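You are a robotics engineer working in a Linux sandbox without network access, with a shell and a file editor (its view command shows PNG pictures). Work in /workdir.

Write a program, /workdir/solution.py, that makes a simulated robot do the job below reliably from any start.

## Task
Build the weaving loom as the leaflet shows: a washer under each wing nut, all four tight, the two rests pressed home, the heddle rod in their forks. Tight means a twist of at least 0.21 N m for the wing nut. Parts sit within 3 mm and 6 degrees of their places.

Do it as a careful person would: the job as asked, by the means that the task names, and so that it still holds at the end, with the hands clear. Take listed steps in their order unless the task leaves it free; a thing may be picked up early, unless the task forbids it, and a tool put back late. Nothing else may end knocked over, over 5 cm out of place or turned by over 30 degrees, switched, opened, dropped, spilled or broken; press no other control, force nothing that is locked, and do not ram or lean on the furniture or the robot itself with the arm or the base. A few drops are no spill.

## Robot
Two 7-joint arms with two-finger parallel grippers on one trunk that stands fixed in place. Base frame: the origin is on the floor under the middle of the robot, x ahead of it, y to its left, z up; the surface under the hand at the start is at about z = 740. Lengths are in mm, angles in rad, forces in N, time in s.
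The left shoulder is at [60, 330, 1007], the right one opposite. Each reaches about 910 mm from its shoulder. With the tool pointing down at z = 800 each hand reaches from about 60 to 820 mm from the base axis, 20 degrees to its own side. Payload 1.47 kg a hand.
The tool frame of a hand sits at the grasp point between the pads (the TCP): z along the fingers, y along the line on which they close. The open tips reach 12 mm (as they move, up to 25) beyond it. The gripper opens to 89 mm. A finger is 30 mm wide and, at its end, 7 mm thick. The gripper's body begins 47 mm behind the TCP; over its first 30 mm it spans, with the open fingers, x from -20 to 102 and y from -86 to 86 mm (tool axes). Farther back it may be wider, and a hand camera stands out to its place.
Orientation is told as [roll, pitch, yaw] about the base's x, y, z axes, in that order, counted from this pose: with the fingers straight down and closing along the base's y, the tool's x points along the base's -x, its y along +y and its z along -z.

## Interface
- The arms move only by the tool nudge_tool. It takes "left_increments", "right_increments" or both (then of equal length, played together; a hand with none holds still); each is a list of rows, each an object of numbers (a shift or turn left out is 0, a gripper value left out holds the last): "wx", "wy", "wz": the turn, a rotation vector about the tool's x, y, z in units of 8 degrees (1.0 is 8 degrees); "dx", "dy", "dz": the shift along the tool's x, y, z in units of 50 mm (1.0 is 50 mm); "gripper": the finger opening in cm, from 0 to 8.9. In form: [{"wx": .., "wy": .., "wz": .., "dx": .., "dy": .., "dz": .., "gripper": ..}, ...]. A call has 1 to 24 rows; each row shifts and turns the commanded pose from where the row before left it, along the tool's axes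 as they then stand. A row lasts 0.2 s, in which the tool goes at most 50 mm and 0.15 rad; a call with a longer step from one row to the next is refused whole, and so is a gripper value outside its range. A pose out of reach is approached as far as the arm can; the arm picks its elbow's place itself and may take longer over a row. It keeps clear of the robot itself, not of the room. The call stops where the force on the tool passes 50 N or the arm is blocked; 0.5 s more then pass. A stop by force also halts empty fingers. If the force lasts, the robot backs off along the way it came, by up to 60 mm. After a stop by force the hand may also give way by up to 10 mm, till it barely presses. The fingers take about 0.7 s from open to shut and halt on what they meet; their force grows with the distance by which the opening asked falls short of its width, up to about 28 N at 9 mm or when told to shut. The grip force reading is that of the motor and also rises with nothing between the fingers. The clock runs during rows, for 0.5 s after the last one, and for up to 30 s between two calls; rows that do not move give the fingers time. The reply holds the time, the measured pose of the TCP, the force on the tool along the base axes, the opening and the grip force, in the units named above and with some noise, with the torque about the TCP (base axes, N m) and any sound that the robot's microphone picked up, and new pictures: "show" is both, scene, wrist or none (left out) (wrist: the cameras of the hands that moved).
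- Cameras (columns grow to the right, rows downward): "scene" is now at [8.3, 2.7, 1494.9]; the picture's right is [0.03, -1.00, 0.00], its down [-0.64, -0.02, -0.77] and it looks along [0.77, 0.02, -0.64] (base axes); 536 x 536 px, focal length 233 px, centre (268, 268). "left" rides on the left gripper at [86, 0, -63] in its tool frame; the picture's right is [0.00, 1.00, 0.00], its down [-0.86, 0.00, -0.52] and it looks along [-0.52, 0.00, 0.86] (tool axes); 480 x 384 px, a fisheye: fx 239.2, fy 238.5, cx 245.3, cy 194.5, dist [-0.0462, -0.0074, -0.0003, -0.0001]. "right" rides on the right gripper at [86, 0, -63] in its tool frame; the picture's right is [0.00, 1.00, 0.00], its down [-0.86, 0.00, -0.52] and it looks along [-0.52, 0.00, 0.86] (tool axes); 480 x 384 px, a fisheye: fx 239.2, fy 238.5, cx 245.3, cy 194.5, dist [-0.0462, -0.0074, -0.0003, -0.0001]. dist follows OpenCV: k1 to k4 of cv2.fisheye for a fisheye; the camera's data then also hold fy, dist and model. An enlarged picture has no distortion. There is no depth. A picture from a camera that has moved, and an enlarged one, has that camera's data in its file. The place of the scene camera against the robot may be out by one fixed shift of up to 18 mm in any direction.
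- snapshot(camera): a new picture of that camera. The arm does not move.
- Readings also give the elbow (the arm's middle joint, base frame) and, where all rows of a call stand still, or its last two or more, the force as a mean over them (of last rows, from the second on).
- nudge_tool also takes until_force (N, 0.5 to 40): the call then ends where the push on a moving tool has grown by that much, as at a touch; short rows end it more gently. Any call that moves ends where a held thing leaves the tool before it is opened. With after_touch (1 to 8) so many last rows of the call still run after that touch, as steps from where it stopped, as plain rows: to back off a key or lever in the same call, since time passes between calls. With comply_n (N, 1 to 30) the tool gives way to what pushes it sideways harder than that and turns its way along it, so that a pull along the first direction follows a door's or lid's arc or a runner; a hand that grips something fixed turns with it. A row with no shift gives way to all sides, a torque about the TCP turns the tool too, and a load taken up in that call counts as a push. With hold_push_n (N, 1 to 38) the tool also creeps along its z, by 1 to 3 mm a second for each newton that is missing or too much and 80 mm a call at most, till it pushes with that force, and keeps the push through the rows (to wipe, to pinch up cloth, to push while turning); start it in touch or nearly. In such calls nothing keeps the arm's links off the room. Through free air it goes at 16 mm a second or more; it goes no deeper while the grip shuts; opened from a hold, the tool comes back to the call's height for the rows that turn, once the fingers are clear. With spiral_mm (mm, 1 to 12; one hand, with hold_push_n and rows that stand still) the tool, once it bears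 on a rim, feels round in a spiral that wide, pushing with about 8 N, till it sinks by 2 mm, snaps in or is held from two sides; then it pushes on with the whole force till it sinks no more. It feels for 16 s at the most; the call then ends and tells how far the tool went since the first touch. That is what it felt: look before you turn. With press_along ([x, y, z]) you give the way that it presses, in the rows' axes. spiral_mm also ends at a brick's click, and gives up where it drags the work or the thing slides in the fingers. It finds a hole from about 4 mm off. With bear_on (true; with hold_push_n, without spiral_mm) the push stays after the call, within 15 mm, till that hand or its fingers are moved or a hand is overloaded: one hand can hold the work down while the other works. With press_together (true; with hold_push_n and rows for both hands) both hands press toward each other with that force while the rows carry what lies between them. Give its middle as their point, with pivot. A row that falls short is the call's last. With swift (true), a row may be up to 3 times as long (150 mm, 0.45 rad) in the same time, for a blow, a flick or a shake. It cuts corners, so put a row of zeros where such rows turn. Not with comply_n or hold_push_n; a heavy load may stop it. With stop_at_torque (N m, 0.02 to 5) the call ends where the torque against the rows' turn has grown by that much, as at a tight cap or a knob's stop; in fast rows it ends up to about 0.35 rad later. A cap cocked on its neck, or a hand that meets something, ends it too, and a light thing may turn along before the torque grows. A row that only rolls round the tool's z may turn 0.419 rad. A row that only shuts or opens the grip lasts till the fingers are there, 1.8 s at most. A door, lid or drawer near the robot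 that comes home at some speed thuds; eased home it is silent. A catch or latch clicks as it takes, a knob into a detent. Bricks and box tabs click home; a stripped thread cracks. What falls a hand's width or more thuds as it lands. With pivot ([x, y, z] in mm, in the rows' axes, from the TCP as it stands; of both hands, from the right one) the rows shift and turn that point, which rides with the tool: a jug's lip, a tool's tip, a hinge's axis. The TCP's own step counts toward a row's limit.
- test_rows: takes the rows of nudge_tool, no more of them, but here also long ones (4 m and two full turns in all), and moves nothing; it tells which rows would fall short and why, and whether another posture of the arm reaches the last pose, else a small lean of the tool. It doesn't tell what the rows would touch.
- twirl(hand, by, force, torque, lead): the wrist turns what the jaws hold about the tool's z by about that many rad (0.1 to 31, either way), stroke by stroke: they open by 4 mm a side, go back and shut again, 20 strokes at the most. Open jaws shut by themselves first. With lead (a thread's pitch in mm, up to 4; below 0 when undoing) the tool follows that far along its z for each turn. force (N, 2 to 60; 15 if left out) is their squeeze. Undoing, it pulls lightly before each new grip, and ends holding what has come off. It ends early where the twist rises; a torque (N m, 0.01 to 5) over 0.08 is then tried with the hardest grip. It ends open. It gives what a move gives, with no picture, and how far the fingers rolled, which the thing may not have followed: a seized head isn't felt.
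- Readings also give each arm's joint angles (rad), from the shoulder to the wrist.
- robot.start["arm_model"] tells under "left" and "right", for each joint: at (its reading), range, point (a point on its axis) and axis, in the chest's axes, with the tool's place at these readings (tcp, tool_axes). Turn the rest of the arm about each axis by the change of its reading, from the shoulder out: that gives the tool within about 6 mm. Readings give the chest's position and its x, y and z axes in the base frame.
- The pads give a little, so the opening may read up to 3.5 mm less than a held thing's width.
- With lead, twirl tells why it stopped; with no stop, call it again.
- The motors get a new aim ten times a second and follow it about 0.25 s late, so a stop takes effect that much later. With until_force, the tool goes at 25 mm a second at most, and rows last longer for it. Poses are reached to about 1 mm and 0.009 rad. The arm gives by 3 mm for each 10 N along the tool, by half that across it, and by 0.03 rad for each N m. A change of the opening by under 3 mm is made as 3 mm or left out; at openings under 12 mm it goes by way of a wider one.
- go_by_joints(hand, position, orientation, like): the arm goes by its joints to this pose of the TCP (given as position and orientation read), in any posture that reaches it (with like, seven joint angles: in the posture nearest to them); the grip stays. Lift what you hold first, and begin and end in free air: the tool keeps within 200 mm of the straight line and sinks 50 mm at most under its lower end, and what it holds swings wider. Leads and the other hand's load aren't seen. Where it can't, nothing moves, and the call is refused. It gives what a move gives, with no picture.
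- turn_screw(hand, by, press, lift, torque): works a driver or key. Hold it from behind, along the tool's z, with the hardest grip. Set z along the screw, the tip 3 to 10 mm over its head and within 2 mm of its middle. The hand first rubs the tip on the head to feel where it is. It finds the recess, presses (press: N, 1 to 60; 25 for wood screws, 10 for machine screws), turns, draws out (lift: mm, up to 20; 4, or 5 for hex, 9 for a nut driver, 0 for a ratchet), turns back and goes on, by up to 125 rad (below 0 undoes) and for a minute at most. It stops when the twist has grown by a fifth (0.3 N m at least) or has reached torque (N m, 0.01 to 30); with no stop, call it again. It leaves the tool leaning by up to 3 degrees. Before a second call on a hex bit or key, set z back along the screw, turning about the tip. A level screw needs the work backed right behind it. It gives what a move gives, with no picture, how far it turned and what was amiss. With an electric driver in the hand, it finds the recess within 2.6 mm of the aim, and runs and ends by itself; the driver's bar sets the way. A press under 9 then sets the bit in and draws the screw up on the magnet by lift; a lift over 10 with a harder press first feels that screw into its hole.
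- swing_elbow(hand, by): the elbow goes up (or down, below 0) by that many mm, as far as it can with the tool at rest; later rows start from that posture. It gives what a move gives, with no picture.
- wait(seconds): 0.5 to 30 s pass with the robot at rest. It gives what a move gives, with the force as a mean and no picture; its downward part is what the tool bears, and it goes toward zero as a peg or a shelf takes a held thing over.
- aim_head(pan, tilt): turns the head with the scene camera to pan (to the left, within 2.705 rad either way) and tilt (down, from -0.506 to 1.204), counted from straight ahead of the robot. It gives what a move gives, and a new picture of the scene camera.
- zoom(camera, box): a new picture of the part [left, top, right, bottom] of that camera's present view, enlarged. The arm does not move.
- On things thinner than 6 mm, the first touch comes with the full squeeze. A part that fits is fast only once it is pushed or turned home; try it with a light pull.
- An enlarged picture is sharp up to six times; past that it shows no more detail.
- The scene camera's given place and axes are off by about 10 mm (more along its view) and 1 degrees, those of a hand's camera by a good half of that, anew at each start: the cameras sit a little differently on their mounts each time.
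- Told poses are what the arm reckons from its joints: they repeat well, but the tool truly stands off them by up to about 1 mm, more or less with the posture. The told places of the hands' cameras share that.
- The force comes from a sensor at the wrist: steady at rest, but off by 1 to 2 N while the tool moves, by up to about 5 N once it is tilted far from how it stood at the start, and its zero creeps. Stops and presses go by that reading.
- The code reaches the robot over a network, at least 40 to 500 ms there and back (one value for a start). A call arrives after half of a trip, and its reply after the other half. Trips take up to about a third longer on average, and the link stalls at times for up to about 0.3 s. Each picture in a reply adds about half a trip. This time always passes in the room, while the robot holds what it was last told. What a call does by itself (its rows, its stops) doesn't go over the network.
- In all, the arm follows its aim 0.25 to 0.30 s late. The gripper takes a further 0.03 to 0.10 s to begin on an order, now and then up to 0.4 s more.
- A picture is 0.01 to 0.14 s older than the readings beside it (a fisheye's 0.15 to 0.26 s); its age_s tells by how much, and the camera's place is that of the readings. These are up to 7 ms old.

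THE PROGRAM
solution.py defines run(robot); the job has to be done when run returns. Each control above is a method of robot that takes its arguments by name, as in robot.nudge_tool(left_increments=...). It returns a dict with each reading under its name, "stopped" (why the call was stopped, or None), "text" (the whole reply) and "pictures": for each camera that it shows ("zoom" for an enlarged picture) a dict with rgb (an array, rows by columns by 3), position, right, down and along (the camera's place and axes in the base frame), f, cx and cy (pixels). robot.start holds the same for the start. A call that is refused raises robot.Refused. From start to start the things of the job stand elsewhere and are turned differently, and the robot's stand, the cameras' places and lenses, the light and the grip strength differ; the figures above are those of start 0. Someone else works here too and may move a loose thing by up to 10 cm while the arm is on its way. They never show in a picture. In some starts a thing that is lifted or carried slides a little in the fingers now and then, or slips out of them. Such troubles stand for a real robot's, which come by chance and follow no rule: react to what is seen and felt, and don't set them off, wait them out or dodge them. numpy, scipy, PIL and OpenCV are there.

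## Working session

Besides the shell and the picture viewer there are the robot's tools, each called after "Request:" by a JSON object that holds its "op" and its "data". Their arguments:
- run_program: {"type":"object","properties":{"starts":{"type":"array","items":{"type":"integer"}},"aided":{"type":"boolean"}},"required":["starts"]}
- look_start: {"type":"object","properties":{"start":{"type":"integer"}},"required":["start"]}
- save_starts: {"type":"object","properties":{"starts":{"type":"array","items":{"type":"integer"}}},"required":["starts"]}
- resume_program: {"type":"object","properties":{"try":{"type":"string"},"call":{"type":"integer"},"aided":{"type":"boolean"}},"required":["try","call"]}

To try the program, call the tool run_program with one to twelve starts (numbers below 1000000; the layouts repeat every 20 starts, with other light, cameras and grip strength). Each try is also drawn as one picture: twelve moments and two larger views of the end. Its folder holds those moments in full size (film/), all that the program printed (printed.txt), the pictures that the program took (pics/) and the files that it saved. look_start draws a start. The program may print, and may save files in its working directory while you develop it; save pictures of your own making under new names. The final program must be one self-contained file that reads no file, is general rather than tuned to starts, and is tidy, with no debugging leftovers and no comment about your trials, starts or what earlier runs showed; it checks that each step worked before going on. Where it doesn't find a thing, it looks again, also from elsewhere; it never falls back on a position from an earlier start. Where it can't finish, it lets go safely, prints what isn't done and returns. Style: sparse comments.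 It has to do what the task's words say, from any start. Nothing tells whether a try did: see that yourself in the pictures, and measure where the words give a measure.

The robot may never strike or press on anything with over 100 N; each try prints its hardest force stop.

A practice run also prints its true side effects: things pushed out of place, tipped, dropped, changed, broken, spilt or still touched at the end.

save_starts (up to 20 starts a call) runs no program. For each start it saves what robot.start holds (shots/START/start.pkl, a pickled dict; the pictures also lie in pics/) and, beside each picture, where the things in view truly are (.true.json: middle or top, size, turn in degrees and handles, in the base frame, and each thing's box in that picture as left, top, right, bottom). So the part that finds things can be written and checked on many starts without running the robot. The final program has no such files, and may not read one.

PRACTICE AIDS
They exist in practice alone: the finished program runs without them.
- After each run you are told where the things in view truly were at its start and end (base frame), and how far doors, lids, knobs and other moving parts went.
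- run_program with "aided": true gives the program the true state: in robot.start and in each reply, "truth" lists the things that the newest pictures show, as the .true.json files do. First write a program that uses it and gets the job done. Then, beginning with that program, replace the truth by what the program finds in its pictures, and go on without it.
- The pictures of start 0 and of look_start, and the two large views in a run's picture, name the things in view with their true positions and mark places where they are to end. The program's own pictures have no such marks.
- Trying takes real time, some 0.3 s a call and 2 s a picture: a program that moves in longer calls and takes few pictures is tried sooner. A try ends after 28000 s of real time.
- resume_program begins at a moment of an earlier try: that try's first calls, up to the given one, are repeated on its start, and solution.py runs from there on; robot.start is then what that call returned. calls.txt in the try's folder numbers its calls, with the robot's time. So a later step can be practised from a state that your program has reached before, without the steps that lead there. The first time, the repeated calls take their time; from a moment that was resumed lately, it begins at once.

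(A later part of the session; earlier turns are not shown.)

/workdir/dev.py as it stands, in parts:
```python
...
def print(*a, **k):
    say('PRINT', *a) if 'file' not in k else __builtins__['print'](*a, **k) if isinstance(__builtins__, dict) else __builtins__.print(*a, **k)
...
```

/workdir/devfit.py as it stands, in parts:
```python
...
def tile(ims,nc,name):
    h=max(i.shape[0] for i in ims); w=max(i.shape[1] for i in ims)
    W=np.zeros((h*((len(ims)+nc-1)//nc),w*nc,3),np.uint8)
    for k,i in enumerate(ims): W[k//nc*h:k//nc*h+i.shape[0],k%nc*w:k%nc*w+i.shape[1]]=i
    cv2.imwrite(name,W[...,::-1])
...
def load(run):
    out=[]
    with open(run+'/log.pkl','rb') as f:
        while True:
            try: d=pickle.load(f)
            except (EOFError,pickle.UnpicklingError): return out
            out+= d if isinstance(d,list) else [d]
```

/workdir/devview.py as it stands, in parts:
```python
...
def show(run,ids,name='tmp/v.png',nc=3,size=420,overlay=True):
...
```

```bash
cd /workdir; for r in runs/021_*; do echo "== $r"; awk '/STEP 3 /{f=1} /STEP 6 /{f=0} f' $r/dev.log | grep 'measure_rails\|refit\|lower\|PRINT\|regard\|STEP\|slide' | sed -E 's/ +/ /g; s/\[ /[/g; s/ \]/]/g; s/#[0-9]+ //' | awk '/regard/{print $1,$2,$3,$(NF-7),$(NF-6),$(NF-5),$(NF-4),$(NF-3),$(NF-2),$NF; next} {print}' | cut -c1-100 | head -${N:-26} | tr '\n' '|' | cut -c1-1500; echo; done 2>&1 | head -c 9000
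```

```text
== runs/021_start130
 131.8 STEP 3 lay the rails true| 146.2 PRINT a rail has been moved| off = self.measure_rails()| File "solution.py", line 1711, in measure_rails|

== runs/021_start131
 170.4 STEP 3 lay the rails true| 185.1 measure_rails -> [[0.43, 0.15], [0.12, 0.15]] 0.6s| 185.1 STEP 4 lay beam 1| 199.5 lower -0.64 miss [-0.41 -0.04] F [0.6 -0.1 -0.4] w 43.7|203.0 regard v58 [-1. -0. -0.3 -0.2 -0.2 -0.2] 1.00|208.9 regard v60 [-0. 0. 0.1 0.3 0. 0.] 1.00| 208.9 refit v62 [-0.2 -0.2 0.1] 0.1 met 0.96| 219.5 lower -0.80 miss [0.04 -0.68] F [0.5 0. -1.2] w 30.0| 222.2 lower -0.30 miss [-0.36 0.02] F [0.3 -0.1 -0.2] w 30.0| 225.4 STEP 5 lay beam 2| 237.0 lower 0.06 miss [0.02 -0.49] F [0.5 0. -0.4] w 44.1|240.3 regard v66 [-0.4 0. -0.3 -0.2 -0.2 -0.3] 1.00|246.1 regard v68 [-0. 0. 0. 0.4 0.1 0.] 1.00| 246.1 refit v70 [0.1 0.1 0.1] 0.1 met 0.93| 256.6 lower -0.32 miss [0.24 -0.13] F [0.6 -0.6 -1.6] w 30.0| 259.3 lower -0.32 miss [-0.36 -0.03] F [0.5 0. -0.2] w 30.0|

== runs/021_start132
 145.2 STEP 3 lay the rails true| 160.7 measure_rails -> [[-0.05, 0.22], [-0.89, 0.22]] 0.6s| 160.7 STEP 4 lay beam 1| 175.6 lower 0.99 miss [0.2 -0.62] F [0.5 -0.1 0.5] w 43.7|178.9 regard v50 [-0.5 0.1 0.5 0.1 -0.1 0.] 0.97|184.4 regard v52 [0. -0.1 -0. -0.2 0.1 0.1] 0.99| 184.4 refit v54 [-0.5 -0.4 0.2] 0.2 met 0.86| 196.0 lower -0.12 miss [0.47 0.05] F [0.3 0. 0.] w 30.1| 198.7 lower -0.92 miss [0.07 -0.05] F [0.5 0. 0.4] w 30.1| 202.1 STEP 5 lay beam 2| 217.7 lower -0.65 miss [-0.32 -0.48] F [0.3 -0.1 0.4] w 44.0|221.2 regard v58 [-0.4 -0. 0.1 -0.4 -0.3 -0.3] 0.99|228.6 regard v60 [-0.1 -0. 0.2 -0. 0.2 0.] 0.99| 228.6 refit v62 [-0.3 0.9 -0.1] -0.1 met 0.87| 236.5 lower 0.43 miss [-0.53 -0.45] F [0.5 -0.5 -0.2] w 30.1| 239.3 lower -1.27 miss [0.17 0.05] F [0.4 -0.6 0.6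] w 30.1|

== runs/021_start135
 140.4 STEP 3 lay the rails true| 155.0 measure_rails -> [[0.18, -0.12], [0.03, -0.12]] 0.6s| 155.0 STEP 4 lay beam 1| 168.7 lower 0.77 miss [-0.54 -0.02] F [0.2 0. 0.2] w 44.5|172.5 regard v50 [-0.1 -0.1 -0. -0.2 -0. -0.] 1.00|177.0 regard v52 [-0.1 0. 0. 0.3 0. 0.1] 1.00| 177.0 refit v54 [-0.2 -0.3 0.3] -0.0 met 0.94| 187.4 lower -0.05 miss [-0.04 -0.06] F [0.1 -0.3 -0.8] w 30.0| 190.1 lower -0.35 miss [-0.04 0.24] F [0.1 -0.1 0.5] w 30.0| 193.4 STEP 5 lay beam 2| 206.6 lower -0.14 miss [0.28 -0.58] F [0. -0.1 -0.1] w 44.0|210.1 regard v58 [-0.4 -0.1 0.1 0.3 0.1 -0.3] 1.00|215.5 regard v60 [-0.2 0. 0.1 -0.1 -0.1 0.] 1.00| 215.5 refit v62 [0.5 0.5 -0.7] -0.0 met 0.96| 226.0 lower -0.42 miss [1.01 -0.22] F [-0.1 -0.3 -0.8] w 30.0| 228.7 lower 0.08 miss [-0.19 -0.22] F [0. -0.3 1.5] w 30.0|

== runs/021_start137
 133.1 STEP 3 lay the rails true| 146.6 measure_rails -> [[-0.25, -0.34], [0.95, -0.34]] 0.7s| 146.6 STEP 4 lay beam 1| 158.8 lower -0.49 miss [0.02 -0.15] F [0.3 0.6 0.2] w 43.7|161.9 regard v50 [0.5 -0. 0.6 0.1 0. 0.5] 1.00|166.0 regard v52 [0. 0.1 -0.1 -0. -0. -0.1] 1.00| 166.0 refit v54 [-0. -0.1 -0.1] -0.2 met 0.96| 175.5 lower 0.04 miss [-0.81 -0.23] F [0.4 0.6 -0.8] w 29.9| 178.1 lower 0.54 miss [0.39 -0.33] F [-2. 0.6 3.9] w 29.9| 181.6 STEP 5 lay beam 2| 194.2 lower 0.03 miss [-0.04 -0.01] F [0.3 0.3 0.2] w 43.9|197.3 regard v58 [-0.2 -0. 0.7 -0.2 -0.2 -0.1] 1.00|202.3 regard v60 [-0. 0. 0. 0.2 0. -0.] 1.00| 202.3 refit v62 [0.9 -0. 0.1] -0.4 met 0.90| 211.9 lower -0.06 miss [0.39 -0.26] F [0.1 0.2 -0.4] w 29.9| 214.5 lower 2.64 miss [0.49 -0.36] F [-0.5 1.4 6.] w 29.9|218.0 regard v64 [-0.1 -0. -2.5 -0.2 0.1 -0.] 1.00| 218.0 refit v66 [-0.6 -0.1 0.1] -0.2 met 0.93| 227.5 lower -0.33 miss [-0.4 -0.46] F [0.1 0.3 -0.5] w 29.9|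 230.2 lower -0.03 miss [0.8 -0.26] F [0.5 -0.2 2.] w 29.9|

== runs/021_start140
 129.2 STEP 3 lay the rails true| 142.6 measure_rails -> [[-0.15, -0.16], [0.52, -0.16]] 0.7s| 142.6 STEP 4 lay beam 1| 155.3 lower -0.42 miss [-0.28 0.45] F [0.1 0. 0.1] w 44.0| 158.1 PRINT a beam has slipped out of the hand| 199.2 lower -0.47 miss [0.05 0.16] F [-0.4 0. 0.5] w 44.0|202.3 regard v70 [-0.5 -0. 0.1 -0.3 -0.1 -0.] 1.00|206.6 regard v72 [0. 0. -0. -0. 0.1 0.] 0.99| 206.6 refit v74 [-0.1 0. 0.2] -0.2 met 0.96| 216.0 lower -0.71 miss [0.08 0.15] F [-0.7 0.4 -0.7] w 30.0| 218.6 lower 0.09 miss [0.78 0.25] F [-0.7 0. 2.5] w 30.0| 221.7 STEP 5 lay beam 2| 230.7 lower -0.63 miss [0.09 0.07] F [-0.9 -0.2 0.2] w 38.5|233.8 regard v78 [-0.2 -0.2 -0.4 -2.3 -0.1 0.] 1.00|238.1 regard v80 [0. 0. 0. 0.1 0.1 0.] 1.00| 238.1 refit v82 [0.6 -0.3 0.] 0.1 met 0.95| 247.5 lower 2.99 miss [0.7 -0.03] F [-1.6 1.2 2.8] w 30.0|251.8 regard v84 [0. 0.1 -0.1 0.2 -0. 0.] 0.99| 251.8 refit v86 [0.4 0.1 0.1] -0.0 met 0.95| 261.5 lower 0.04 miss [-1.1 0.08] F [-0.7 0.1 -0.2] w 30.0| 264.1 lower -0.46 miss [1. -0.42] F [-1.2 0.2 1.9] w 30.0|

== runs/021_start142
 128.8 STEP 3 lay the rails true| 142.4 measure_rails -> [[-1.02, -0.71], [-0.37, -0.71]] 0.6s| 142.4 STEP 4 lay beam 1| 155.1 lower 0.08 miss [-0.28 -0.5] F [-0.1 0.2 0.] w 43.6|158.2 regard v50 [-0.5 -0.1 -0.3 0.4 0.1 0.2] 0.99|163.9 regard v52 [-0. 0. 0. -0.8 0. -0.1] 0.99| 163.9 refit v54 [0.2 0.3 0.2] -0.3 met 0.95| 173.7 lower 2.05 miss [-0.71 0.26] F [-0.3 0.4 -0.7] w 29.9|178.0 regard v56 [-0. 0. 0.1 0.6 0.7 -0.1] 1.00| 178.0 refit v58 [-0.3 -0.9 0.3] 0.2 met 0.96| 187.6 lower 2.71 miss [0.26 0.28] F [-0.5 0.3 0.1] w 29.9|191.9 regard v60 [-0. -0.1 0. -0.4 0.4 0.] 1.00| 191.9 refit v62 [-0.3 0. -0.2] 0.0 met 0.96| 201.4 lower 3.36 miss [0.16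 0.07] F [-0.2 0.5 0.1] w 29.9|205.7 regard v64 [-0.1 0.1 0.1 1. 0.8 0.] 0.99| 205.7 refit v66 [0.3 -0.4 0.3] -0.0 met 0.95| 215.3 lower 3.30 miss [-0.44 -0.29] F [-0.1 0. 0.7] w 29.9| 217.4 PRINT a beam does not go onto its studs| 225.5 lower -1.02 miss [0.5 -0.1] F [0.9 0.4 1.9] w 29.9| 271.0 lower -0.06 miss [0.59 -0.33] F [-0.5 0.3 0.2] w 44.3|274.7 regard v88 [0.1 -0. -0.1 -0. -0. -0.8] 1.00|278.8 regard v90 [-0. 0. 0.1 0.2 0.1 0.1] 0.99| 278.8 refit v92 [0.5 -0.4 -1.2] -0.1 met 0.97| 288.4 lower -1.04 miss [-0.62 0.05] F [-0.5 1. -0.7] w 29.9| 290.9 lower -0.24 miss [0.28 -0.15] F [-0.3 0. -0.3] w 29.9| 294.1 STEP 5 lay beam 2|

== runs/021_start143
 122.3 STEP 3 lay the rails true| 135.5 measure_rails -> [[-0.44, -2.01], [0.2, -2.01]] 0.7s| 135.5 slide_rail <rail [543.2 240.7 747.8] yaw 89.7 tilt 0.1> [-0.2 2. 1.5]| 147.7 lower 0.05 miss [-0.3 0.51] F [0. 0.3 -0.4] w 45.5|148.9 regard v50 [-0.1 0. -0.3 0.2 -0.2 0.] 0.98| 169.8 measure_rails -> [[1.05, 0.81], [0.63, 0.81]] 0.6s| 169.8 STEP 4 lay beam 1| 177.9 lower -0.12 miss [-0.41 -0.14] F [0.1 -0.2 -0.6] w 44.4|181.6 regard v58 [-1.2 0. -0.3 -0.1 0.4 0.] 0.99|185.2 regard v60 [0. 0. -0. 0.1 0. 0.] 0.99| 185.2 refit v62 [0. -0.6 0.] 0.3 met 0.95| 193.9 lower -0.64 miss [-0.03 0.27] F [0.4 0.1 -1.1] w 30.1| 196.4 lower -0.24 miss [0.27 0.37] F [0.2 0.2 1.4] w 30.1| 199.4 STEP 5 lay beam 2| 212.8 lower -0.27 miss [-0.07 0.54] F [0.1 0.5 0.3] w 44.1|215.9 regard v66 [-0.4 0.1 -0.3 -0. 0.5 0.3] 0.96|220.0 regard v68 [-0. 0. -0. 0. 0. -0.] 0.99| 220.0 refit v70 [-0.8 0.6 0.6] -0.0 met 0.90| 228.8 lower -0.48 miss [0.17 -0.13] F [-0.2 0.1 -0.7] w 30.1| 231.3 lower -0.78 miss [0.17 0.17] F [0.3 0.6 -0.3] w 30.1|

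== runs/021_start144
 170.9 STEP 3 lay the rails true| 189.3 measure_rails -> [[-0.43, 0.76], [-1.33, 0.77]] 0.6s| 189.3 slide_rail <rail [493.7 200.7 748.8] yaw 90.4 tilt 0.0> [1.5 -2.8 0.3]| 212.1 lower -0.43 miss [-0.65 -0.18] F [0.2 -0.3 -0.2] w 46.0|213.4 regard v50 [-0.5 -0. 0.5 0.2 0.2 -0.2] 1.00| 250.0 measure_rails -> [[0.41, 0.37], [-0.8, 0.38]] 0.6s| 250.0 STEP 4 lay beam 1| 268.8 lower -0.20 miss [0.41 -0.42] F [-0.1 0.1 0.1] w 44.0|272.5 regard v58 [-0.9 0.1 0.5 -0.1 0.3 -0.1] 0.85|278.9 regard v60 [0.2 -0.2 0.2 -0.5 1.4 0.3] 0.62| 278.9 refit v62 [0. -0.2 0.1] -0.0 met 0.92| 293.0 lower -0.74 miss [-0.23 0.06] F [-0.4 0.1 -0.1] w 30.0| 295.9 lower 0.26 miss [0.37 0.16] F [0. 0.2 2.] w 30.0| 299.7 STEP 5 lay beam 2| 315.5 lower 0.06 miss [-0.06 0.87] F [0.1 0.2 0.3] w 44.4|319.4 regard v66 [8.8 -8.2 -16.9 1.9 15.6 0.8] 0.57|327.9 regard v68 [1.1 0.1 -5.1 -0.8 -4.1 -0.2] 0.54| 327.9 refit v70 [-0.2 0.3 -0.6] -0.0 met 0.90| 341.9 lower -0.84 miss [0.41 0.06] F [-0.2 0.2 -0.6] w 30.0| 344.5 lower 5.96 miss [0.51 -0.24] F [0.2 0.2 0.6] w 30.0|348.7 regard v72 [1.8 0. -8.3 -0.9 8.7 -0.] 0.53| 348.7 refit v74 [0.1 -0.3 -0.4] -0.0 met 0.93| 362.8 lower 0.44 miss [0.6 0.52] F [0.1 0.2 -0.1] w 30.0| 365.8 lower 0.04 miss [0.7 -0.08] F [1.4 0.7 2.9] w 30.0|

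== runs/021_start146
 163.9 STEP 3 lay the rails true| 181.3 measure_rails -> [[-0.6, 0.63], [0.94, 0.63]] 0.6s| 181.3 STEP 4 lay beam 1| 198.8 lower -0.54 miss [0.18 0.57] F [0. -0.3 0.1] w 44.4|203.0 regard v50 [0.5 -0.2 1.2 -0.1 0.9 -0.1] 1.00|210.7 regard v52 [0.1 0.2 -0.8 0.4 -0.7 -0.1] 1.00| 210.7 refit v54 [-0.1 0.1 -0.1] -0.1 met 0.90| 223.8 lower 0.53 miss [0.53 0.78] F [-0.2 -0.1 -0.6] w 30.0| 226.7 lower -0.47 miss [-0.07 -0.52] F [-0.3 0. 2.4] w 30.0| 230.4 STEP 5 lay beam 2| 240.5 lower 0.39 miss [0.19 -0.57] F [-0.3 -0.1 -0.1] w 44.0|244.2 regard v58 [0.8 -0. 0.2 -0.3 0.1 -0.] 1.00|251.9 regard v60 [0. 0.1 -0.
```

```bash
cd /workdir; grep -h 'stop_at_torque\|hold_push\|STEP 1[0-9]\|TRUTH\|torque' runs/021_start147/dev.log | sed -E 's/ +/ /g; s/\[ /[/g; s/ \]/]/g' | cut -c1-230 | head -50; ls runs/021_start147; cat runs/021_start147/calls.txt | sed -n 380,428p | cut -c1-150
```

```text
 420.4 #281 STEP 10 start wing nut 1
 548.9 #351 hold_push_n=3 [675.6 320.6 826.] aim [-0.5 -1.6 0.3] w 2.7 F [0.2 -0.7 2.9] M -0.01 J7 -2.454
 550.4 #352 STEP 11 run down wing nut 1
 560.6 #357 stop_at_torque=0.07 [675.1 321.5 826.7] aim [-0.1 -0.3 1.6] w 8.6 F [0.4 -0.7 0.1] M 0.0 J7 -2.655
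 578.1 #365 stop_at_torque=0.07 [673.7 322.6 825.5] aim [0.4 0.2 0.4] w 2.7 F [0.2 -0.4 0.6] M 0.01 J7 -2.459
 591.2 #372 stop_at_torque=0.07 [674.3 323.6 825.8] aim [-0.7 0.3 -1.] w 8.6 F [0. -0.1 0.2] M 0.0 J7 -2.644
 604.5 #378 stop_at_torque=0.07 [672.5 324.3 824.4] aim [0.5 -0.2 0.8] w 2.7 F [0.1 -0.2 0.8] M -0.02 J7 -2.653
 619.5 #386 stop_at_torque=0.07 [671.8 324.8 825.1] aim [-0.2 0.2 -0.3] w 8.6 F [0. -0.4 0.3] M 0.0 J7 -2.66
 637.9 #392 stop_at_torque=0.07 [671.9 326.4 823.5] aim [-0.1 -0.5 0.1] w 2.7 F [0.2 -0.6 0.7] M -0.02 J7 -1.836
 640.7 #393 stop_at_torque=0.07 [671.6 325.8 823.4] aim [0.2 0.1 0.2] w 2.7 F [0.3 -1.1 0.6] M -0.02 J7 -2.658
 657.6 #400 stop_at_torque=0.07 [670.4 326.9 823.2] aim [0.3 -0.4 0.1] w 8.6 F [0.9 0.3 0.8] M 0.0 J7 -1.946
 660.0 #401 stop_at_torque=0.07 [670.9 326.5 823.1] aim [-0.2 -0. 0.2] w 8.6 F [-0.1 -0.5 0.7] M 0.0 J7 -2.667
 676.4 #407 stop_at_torque=0.07 [670.2 327.5 822.6] aim [-0.1 -0.4 0.2] w 2.7 F [0. -0.5 0.5] M -0.01 J7 -1.838
 679.4 #408 stop_at_torque=0.07 [670.3 327.3 822.6] aim [-0.2 -0.2 0.2] w 2.7 F [0.1 -0.1 0.4] M -0.02 J7 -2.651
 699.6 #415 stop_at_torque=0.07 [669.8 328.6 821.8] aim [0.5 0.1 -0.2] w 8.6 F [0. -0.4 0.6] M -0.01 J7 -1.95
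 702.0 #416 stop_at_torque=0.07 [669.8 329. 821.8] aim [0.5 -0.3 -0.2] w 8.6 F [-0.3 -0.2 0.7] M 0.0 J7 -2.665
 712.6 #422 ! nudge_tool stopped in row 5 (left hand): the torque grew by the amount asked; the commanded pose is now the measured one | q 
 712.6 #422 stop_at_torque=0.07 [669.2 329.7 821.8] aim [0. 0. 0.] w 2.7 F [-0.2 -0.6 0.6] M -0.09 J7 0.061
 714.1 #424 TRUTH rail [672.0, 212.0, 773.0] y-89.0 t0; beam [583.0, 89.0, 781.0] y3.0 t0; beam [579.0, 325.0, 781.0] y3.0 t0; nut [670.0, 330.0, 795.0] y-176.0 t0; rail [490.0, 202.0, 773.0] y-89.0 t0;
 714.1 #424 STEP 12 start wing nut 2
 961.1 #570 hold_push_n=3 [673.2 93.2 825.5] aim [0.2 0.6 -0.6] w 2.7 F [-0.4 -0.3 3.1] M -0.01 J7 -2.473
 962.5 #571 STEP 13 run down wing nut 2
 971.7 #576 stop_at_torque=0.07 [672.3 93.2 826.9] aim [-0. -0.1 0.4] w 8.6 F [0.2 -1.3 0.2] M -0.01 J7 -2.663
 983.1 #582 stop_at_torque=0.07 [671.5 94.5 825.9] aim [-0.8 -0.6 0.3] w 2.7 F [-0.1 0.1 0.8] M -0.03 J7 -2.67
1000.3 #590 stop_at_torque=0.07 [670.3 96.1 825.6] aim [0.7 0.2 -0.1] w 8.6 F [-1.1 1.2 0.9] M -0.01 J7 -2.489
1015.6 #599 stop_at_torque=0.07 [670.7 96.9 824.3] aim [0. 0.7 -0.4] w 9.0 F [0.9 -1.6 0.2] M 0.0 J7 -2.662
1028.7 #606 stop_at_torque=0.07 [669.8 97.9 824.7] aim [-0.5 -0.8 0.3] w 8.2 F [-0.2 -0.9 0.5] M 0.0 J7 -2.672
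1039.9 #612 stop_at_torque=0.07 [668.7 98.2 824.8] aim [0.4 0.7 -0.6] w 8.2 F [0.6 -1.7 0.2] M 0.0 J7 -2.667
1055.2 #618 stop_at_torque=0.07 [667.9 99. 823.5] aim [-0.4 -0.4 0.1] w 8.6 F [-0.3 -0.3 0.6] M 0.01 J7 -1.855
1057.8 #619 stop_at_torque=0.07 [668.2 98.9 823.5] aim [-0.7 -0.3 0.1] w 8.6 F [-0.1 -0.6 1.1] M 0.0 J7 -2.686
1075.7 #627 stop_at_torque=0.07 [666.5 99.5 823.1] aim [0.6 0. 0.1] w 9.0 F [0.5 -0.8 0.7] M 0.0 J7 -1.838
1078.3 #628 stop_at_torque=0.07 [666.4 99.6 823.] aim [0.7 -0.1 0.2] w 9.0 F [-0.2 -1.3 0.9] M 0.0 J7 -2.667
1094.2 #634 stop_at_torque=0.07 [665.3 100.4 822.2] aim [-0.2 -0.1 0.] w 8.2 F [-0.1 -0.8 0.4] M -0.01 J7 -1.829
1096.8 #635 stop_at_torque=0.07 [665.2 100.1 822.1] aim [-0.1 0.2 0.1] w 8.2 F [0.3 -1. 1.2] M 0.01 J7 -2.655
1106.8 #641 ! nudge_tool stopped in row 5 (left hand): the torque grew by the amount asked; the commanded pose is now the measured one | q 
1106.8 #641 stop_at_torque=0.07 [664.6 101.3 822.1] aim [0. 0. 0.] w 7.4 F [0. -0.7 0.8] M -0.03 J7 -0.016
1108.3 #643 TRUTH rail [664.0, 219.0, 773.0] y-90.0 t0; beam [574.0, 97.0, 781.0] y2.0 t0; beam [573.0, 334.0, 781.0] y2.0 t0; nut [665.0, 101.0, 795.0] y-14.0 t0; rail [482.0, 212.0, 773.0] y-90.0 t0;
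1108.3 #643 STEP 14 start wing nut 3
1433.3 #848 hold_push_n=3 [480.5 329.9 825.1] aim [-0.8 -0.2 1.] w 2.7 F [-0.2 -0.4 3.6] M 0.0 J7 -2.909
1434.7 #849 STEP 15 run down wing nut 3
1447.5 #854 stop_at_torque=0.07 [479.6 330.2 826.4] aim [0.9 -0.4 1.1] w 5.5 F [-0.1 -0.6 0.6] M 0.0 J7 -2.92
1462.4 #859 stop_at_torque=0.07 [479.5 329.8 826.6] aim [0.1 0.4 -0.2] w 8.6 F [0.1 -0.3 0.4] M -0.01 J7 -2.909
1475.3 #865 stop_at_torque=0.07 [479.6 330.5 824.5] aim [-0.3 0.3 0.4] w 2.7 F [0.4 -0.1 1.] M -0.01 J7 -2.922
1492.4 #875 stop_at_torque=0.07 [478.8 330.8 824.] aim [-0.3 0.1 -0.4] w 8.6 F [0.5 -1. 0.7] M -0.01 J7 -2.916
1507.4 #883 stop_at_torque=0.07 [478.7 331.8 823.7] aim [-0.5 -0. 0.1] w 8.6 F [0.6 -0.6 0.7] M -0.01 J7 -2.916
1525.5 #889 stop_at_torque=0.07 [477.8 332.7 823.3] aim [0.5 -0.5 -0.2] w 8.6 F [0.2 -0.2 0.4] M -0.01 J7 -2.019
1528.1 #890 stop_at_torque=0.07 [477.9 332.6 823.1] aim [0.4 -0.4 0.] w 8.6 F [0.1 -0.5 0.6] M -0.02 J7 -2.911
1545.5 #895 stop_at_torque=0.07 [477.8 332.9 822.5] aim [0.1 -0.3 0.6] w 2.7 F [0. -0.2 0.4] M -0.02 J7 -2.016
1549.3 #896 stop_at_torque=0.07 [478. 332.8 822.4] aim [-0.1 -0.2 0.7] w 2.7 F [0.1 -0.3 0.7] M -0.02 J7 -2.913
1618.0 #937 stop_at_torque=0.07 [476.8 332.7 822.4] aim [-0.1 -0.2 -0.3] w 9.0 F [0.8 0.2 0.3] M -0.01 J7 -2.133
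calls.txt
dev.log
film
film.png
log.pkl
pics
printed.txt
solution.py
state_0.pkl
state_1.pkl
state_10.pkl
state_11.pkl
state_12.pkl
state_13.pkl
state_14.pkl
state_15.pkl
state_2.pkl
state_3.pkl
state_4.pkl
state_5.pkl
state_6.pkl
state_7.pkl
state_8.pkl
state_9.pkl
380 609.0 s nudge_tool
381 609.3 s zoom
382 612.4 s nudge_tool
383 613.6 s nudge_tool
384 614.8 s nudge_tool
385 616.3 s nudge_tool
386 619.5 s nudge_tool
387 620.9 s nudge_tool
388 624.0 s nudge_tool
389 624.3 s zoom
390 627.2 s nudge_tool
391 628.7 s nudge_tool
392 637.9 s nudge_tool
393 640.7 s nudge_tool
394 642.1 s nudge_tool
395 645.1 s nudge_tool
396 645.4 s zoom
397 648.5 s nudge_tool
398 649.7 s nudge_tool
399 651.1 s nudge_tool
400 657.6 s nudge_tool
401 660.0 s nudge_tool
402 661.4 s nudge_tool
403 664.5 s nudge_tool
404 664.9 s zoom
405 668.1 s nudge_tool
406 669.5 s nudge_tool
407 676.4 s nudge_tool
408 679.4 s nudge_tool
409 680.6 s nudge_tool
410 683.7 s nudge_tool
411 684.0 s zoom
412 687.1 s nudge_tool
413 688.3 s nudge_tool
414 689.5 s nudge_tool
415 699.6 s nudge_tool
416 702.0 s nudge_tool
417 703.4 s nudge_tool
418 706.5 s nudge_tool
419 706.8 s zoom
420 709.7 s nudge_tool
421 710.9 s nudge_tool
422 712.6 s nudge_tool
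423 714.1 s nudge_tool
424 714.4 s zoom
425 719.5 s nudge_tool
426 722.5 s go_by_joints
427 724.8 s nudge_tool
428 728.5 s go_by_joints
```

```bash
cd /workdir; cat ed.py; cat devfit.py | head -40; python3 - <<'E'
import pickle
s=pickle.load(open('shots/0/start.pkl','rb')); print(s['arm_model']['left']['range'])
E
for r in runs/021_*; do echo -n "${r#runs/021_start}: "; awk '/STEP 6 /{f=1} /STEP 10 /{f=0} f' $r/dev.log | grep 'refit\|lower\|PRINT\|regard' | awk '/regard/{printf "r%s ", $NF} /refit/{printf "F%s ", $NF} /lower/{printf "L%s ", $4} /PRINT/{printf "[%s %s] ", $5,$7}' | cut -c1-420; done
```

```text
def sub(f,a,b):
    s=open(f).read(); assert s.count(a)==1,(f,a,s.count(a)); open(f,'w').write(s.replace(a,b))
def between(f,a,b,new):
    s=open(f).read(); i=s.index(a); j=s.index(b,i) if b else len(s); open(f,'w').write(s[:i]+new+s[j:])
from geom import *
import pickle
from scipy.optimize import least_squares
def p6(x): return frame(turn(np.array(x[3:6])/100), x[:3])
def draw(view, items, sc=2, step=3):
    im=cv2.resize(view.rgb,None,fx=sc,fy=sc,interpolation=cv2.INTER_CUBIC).copy()
    for shape,T in items:
        e,t,P,uv,n,o=edge_points(view,shape,T,step)
        for q,oo in zip(uv,o):
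            q=np.round((q+0.5)*sc-0.5).astype(int); cv2.circle(im,tuple(int(a) for a in q),0 if sc<2 else 1,(255,0,0) if oo else (0,255,0),-1)
    return im
def tile(ims,nc,name):
    h=max(i.shape[0] for i in ims); w=max(i.shape[1] for i in ims)
    W=np.zeros((h*((len(ims)+nc-1)//nc),w*nc,3),np.uint8)
    for k,i in enumerate(ims): W[k//nc*h:k//nc*h+i.shape[0],k%nc*w:k%nc*w+i.shape[1]]=i
    cv2.imwrite(name,W[...,::-1])
def bundle(views, x0, scene, reaches=(12,8,5,3,2,2), prior=None, verbose=True, creases=True, step=5, keep=None):
    """scene(x, full) -> (list of cam poses, list of (Shape or V, T, view idx list or None, tint))"""
    x=np.array(x0,float); x0=x.copy()
    for reach in reaches:
        cams,items=scene(x,True); obs=[]
        for vi,v in enumerate(views):
            v.T=cams[vi]
            for k,(shape,T,vs,tint) in enumerate(items):
                if vs is not None and vi not in vs: continue
                e,t,P,uv,n,o=edge_points(v,shape,T,step,creases)
                if len(e)<3: continue
                d,w=find_edges(v,uv,n,o,reach,tint)
                g=w>0
                if keep is not None: g&=keep(vi,k,P,o)
                obs.append((vi,k,shape.E[e[g]],t[g],(uv+d[:,None]*n)[g],n[g],w[g]))
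        def res(x,split=False):
            cams,items=scene(x,False); out=[]
            for vi,k,E,t,q,n,w in obs:
                V,T=items[k][:2]
                if isinstance(V,Shape): V=V.V
                P=V[E[:,0]]+t[:,None]*(V[E[:,1]]-V[E[:,0]])
                out.append(((views[vi].pixels(apply(inv(cams[vi])@T,P))-q)*n).sum(1)*(1 if split else w))
            if split: return out
            if prior is not None: out.append((x-x0)/prior)
[[-3.05433, 3.05433], [-2.02458, 2.05949], [-3.05433, 3.05433], [-0.05236, 3.15905], [-3.05433, 3.05433], [-1.65806, 3.10669], [-3.05433, 3.05433]]
130: 131: L0.72 r0.88 F0.64 r0.96 L0.28 [washer not] F0.83 L0.23 r0.96 F0.23 [frame not] L7.97 F0.74 L0.53 r0.97 F0.24 [frame not] L7.98 F0.76 L-0.16 r0.95 F0.26 [frame not] L8.01 F0.84 L-0.24 r0.96 F0.23 [frame not] L7.92 
132: L0.14 r0.95 F0.57 r0.93 L0.11 L0.41 r0.92 F0.72 r0.93 L6.36 F0.77 r0.92 L-0.03 [washer not] F0.82 L-0.88 r0.97 F0.70 r0.91 L6.79 F0.72 r0.93 L0.73 [washer not] F0.80 L-0.14 r0.96 F0.82 r0.91 L0.85 [washer not] F0.74 [is way] F0.80 [washer missing] 
135: L0.72 r0.88 F0.62 r0.90 L-0.16 [washer not] F0.89 L-0.20 r0.95 F0.66 r0.91 L-0.82 L-0.39 r0.97 F0.67 r0.95 L6.41 F0.64 r1.00 L2.80 L0.02 r0.83 F0.69 r0.93 L0.89 L-0.88 r0.89 r0.88 L-0.17 L-0.92 [wing is] F0.83 [washer missing] F0.90 L-0.65 r0.85 [wing has] F0.85 [washer missing] F0.83 [washer missing] 
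137: L-0.28 r0.92 F0.65 r1.00 L0.32 L0.09 r0.90 F0.86 r0.85 L0.14 [washer not] F0.79 L-1.02 r0.90 F0.79 r0.83 L0.50 [washer not] F0.76 L0.34 r0.98 F0.68 r0.86 L0.68 [washer not] F0.86 [is way] F0.83 [washer missing] 
140: L0.19 r0.98 F0.60 r0.94 L5.97 F0.79 r0.94 L-0.81 L-0.56 r0.93 F0.88 r0.84 L0.48 [washer not] F0.80 L-0.01 r0.96 F0.84 r0.95 L0.84 [washer not] F0.73 L-0.17 r0.98 r0.99 L1.48 L0.05 r0.97 F0.78 r0.95 L0.17 [washer not] F0.80 L0.65 r0.91 r0.91 L2.08 [washer not] F0.68 [washer missing] 
142: L0.11 r0.88 F0.45 [frame not] L7.68 F0.72 L0.95 r0.87 F0.48 r0.94 L5.64 F0.51 r0.93 L0.76 L0.48 r0.94 F0.54 r0.94 L0.22 [washer not] F0.70 L0.10 r0.90 F0.54 r0.90 L-0.07 [washer not] F0.81 L0.88 r0.94 F0.70 r0.92 L6.61 F0.74 r0.92 L6.89 F0.52 r0.91 L1.89 [washer not] F0.76 [washer missing] F0.73 [is way] 
143: L0.26 r0.97 F0.82 r0.87 L-0.41 [washer not] F0.87 L-0.74 r0.99 F0.51 r0.90 L0.17 [washer not] F0.93 L0.27 r0.94 F0.73 r0.91 L0.70 [washer not] F0.95 L-0.56 r0.89 F0.60 r0.83 L2.28 [washer not] F0.91 [washer missing] 
144: L-0.56 r1.00 F0.65 r0.96 L0.18 L0.07 r1.00 F0.66 r0.96 L0.34 [washer not] F0.61 L-0.07 r1.00 F0.77 r0.95 L-0.29 L-0.35 r0.79 F0.42 [frame not] L8.13 F0.64 L0.72 r0.79 F0.39 [frame not] L7.90 F0.71 L-0.00 r0.79 F0.29 [frame not] L8.12 F0.59 L-0.92 r0.82 F0.18 [frame not] L8.43 F0.62 L-0.24 r0.48 r0.52 L-1.61 [is way] 
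146: L-0.02 r0.94 F0.76 r0.95 L-0.44 L-0.57 r0.93 F0.42 [frame not] L7.42 F0.82 L-0.22 r0.90 F0.68 r0.80 L0.09 [washer not] F0.85 L0.31 r0.97 F0.74 r0.83 L0.45 [washer not] F0.90 L1.08 r0.98 F0.57 r0.82 L-0.47 [washer not] F0.83 [washer missing] 
147: L-0.13 r0.92 F0.60 r0.98 L-0.28 L-0.39 r0.98 F0.67 r0.96 L0.54 L-0.06 r0.98 F0.51 r1.00 L0.06 L-0.63 r0.97 F0.64 r0.86 L-0.42 
148: L0.08 r0.91 F0.70 r0.83 L0.16 L0.43 r0.98 F0.61 r0.84 L0.41 L-0.57 r0.99 F0.63 r0.51 L5.20 F0.62 r0.52 L5.33 F0.82 r1.00 L0.54 [washer not] F0.79 L0.11 r0.99 F0.69 r0.52 L5.29 F0.69 r0.52 L5.90 F0.55 r0.52 L5.54 F0.58 r0.51 L5.24 [washer not] L5.41 F0.79 L0.38 r1.00 F0.57 r1.00 L6.52 F0.61 r0.52 L5.70 F0.76 r0.52 L5.10 F0.57 r0.99 L6.76 [washer not] L6.53 F0.76 L-0.08 r1.00 F0.72 r1.00 L-0.07 [washer not] F0.78 L-1.3
```

```bash
cd /workdir; for s in 132 135 142 144; do awk '/STEP 6 /{f=1} /STEP 10 /{f=0} f' runs/021_start$s/dev.log | grep 'refit\|lower' | sed -E 's/ +/ /g; s/\[ /[/g; s/ \]/]/g; s/#[0-9]+ //' | head -7 | cut -c1-75; echo; done
```

```text
 256.6 lower 0.14 miss [-0.23 -0.02] F [0.1 -0.1 0.4] w 32.5
 270.6 refit v66 [0.3 0.3 -1.7] -0.0 met 0.57
 280.0 lower 0.11 miss [-0.03 0.13] F [0.1 -0.4 0.6] w 18.0
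 314.9 lower 0.41 miss [-0.5 0.27] F [-0.1 -0.6 0.2] w 31.9
 328.9 refit v72 [-1.1 -0. 1.] 0.7 met 0.72
 335.4 lower 6.36 miss [0.01 0.36] F [-0.1 0. -0.2] w 18.0
 343.1 refit v75 [-0. 0. -0.3] -0.3 met 0.77

 242.9 lower 0.72 miss [0.17 -0.65] F [0. -0.2 -0.4] w 31.9
 255.1 refit v66 [0.2 -0.4 0.5] 0.1 met 0.62
 264.0 lower -0.16 miss [0.39 0.11] F [0.1 -0.2 0.] w 17.9
 282.4 refit v70 [-0.7 -0.2 0.4] -0.0 met 0.89
 311.8 lower -0.20 miss [-0.06 -0.1] F [0.3 -0.3 -0.1] w 31.9
 323.8 refit v90 [0.8 0.1 -0.3] -0.0 met 0.66
 332.6 lower -0.82 miss [-0.06 0.97] F [0.4 -0.2 0.] w 17.9

 346.9 lower 0.11 miss [0.34 -0.17] F [-0.5 0.1 0.3] w 23.0
 359.9 refit v104 [0. 0. 0.] -0.0 met 0.45
 369.4 lower 7.68 miss [0. 0.1] F [-0.6 0.1 0.4] w 18.0
 385.3 refit v106 [-0.6 -0.8 0.8] 0.3 met 0.72
 415.7 lower 0.95 miss [0.17 0.25] F [-0.4 0.3 0.6] w 32.0
 428.8 refit v126 [1.1 -0.5 -1.] -0.3 met 0.48
 436.7 lower 5.64 miss [0.4 0.15] F [-0.4 0.2 1.1] w 18.0

 381.8 lower -0.56 miss [0.03 0.01] F [-0.1 0.2 0.6] w 32.5
 396.4 refit v78 [0.1 0.3 -0.6] -0.2 met 0.65
 407.6 lower 0.18 miss [0.11 0.07] F [0.1 0.2 1.] w 18.0
 431.6 lower 0.07 miss [-0.6 0.41] F [-0.2 0.4 0.] w 32.0
 447.0 refit v84 [-0.1 -0.8 0.3] 0.6 met 0.66
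 452.8 lower 0.34 miss [0.45 0.08] F [-0.2 0.2 0.5] w 18.0
 477.4 refit v88 [-0.5 -0.4 0.6] -0.4 met 0.61
```

```bash
cd /workdir; python3 - <<'E'
from devview import *
ims=[]
for run,ids in (('132',[72,73]),('142',[126,127]),('135',[66,67])):
    show('runs/021_start'+run,ids,'tmp/w.png',nc=2,size=480)
    im=cv2.imread('tmp/w.png')[...,::-1]; ims+=[im[:,:480],im[:,480:]]
tile([ims[k] for k in (0,2,4,1,3,5)],3,'tmp/v.png')
E
```

```text
(no output)
```

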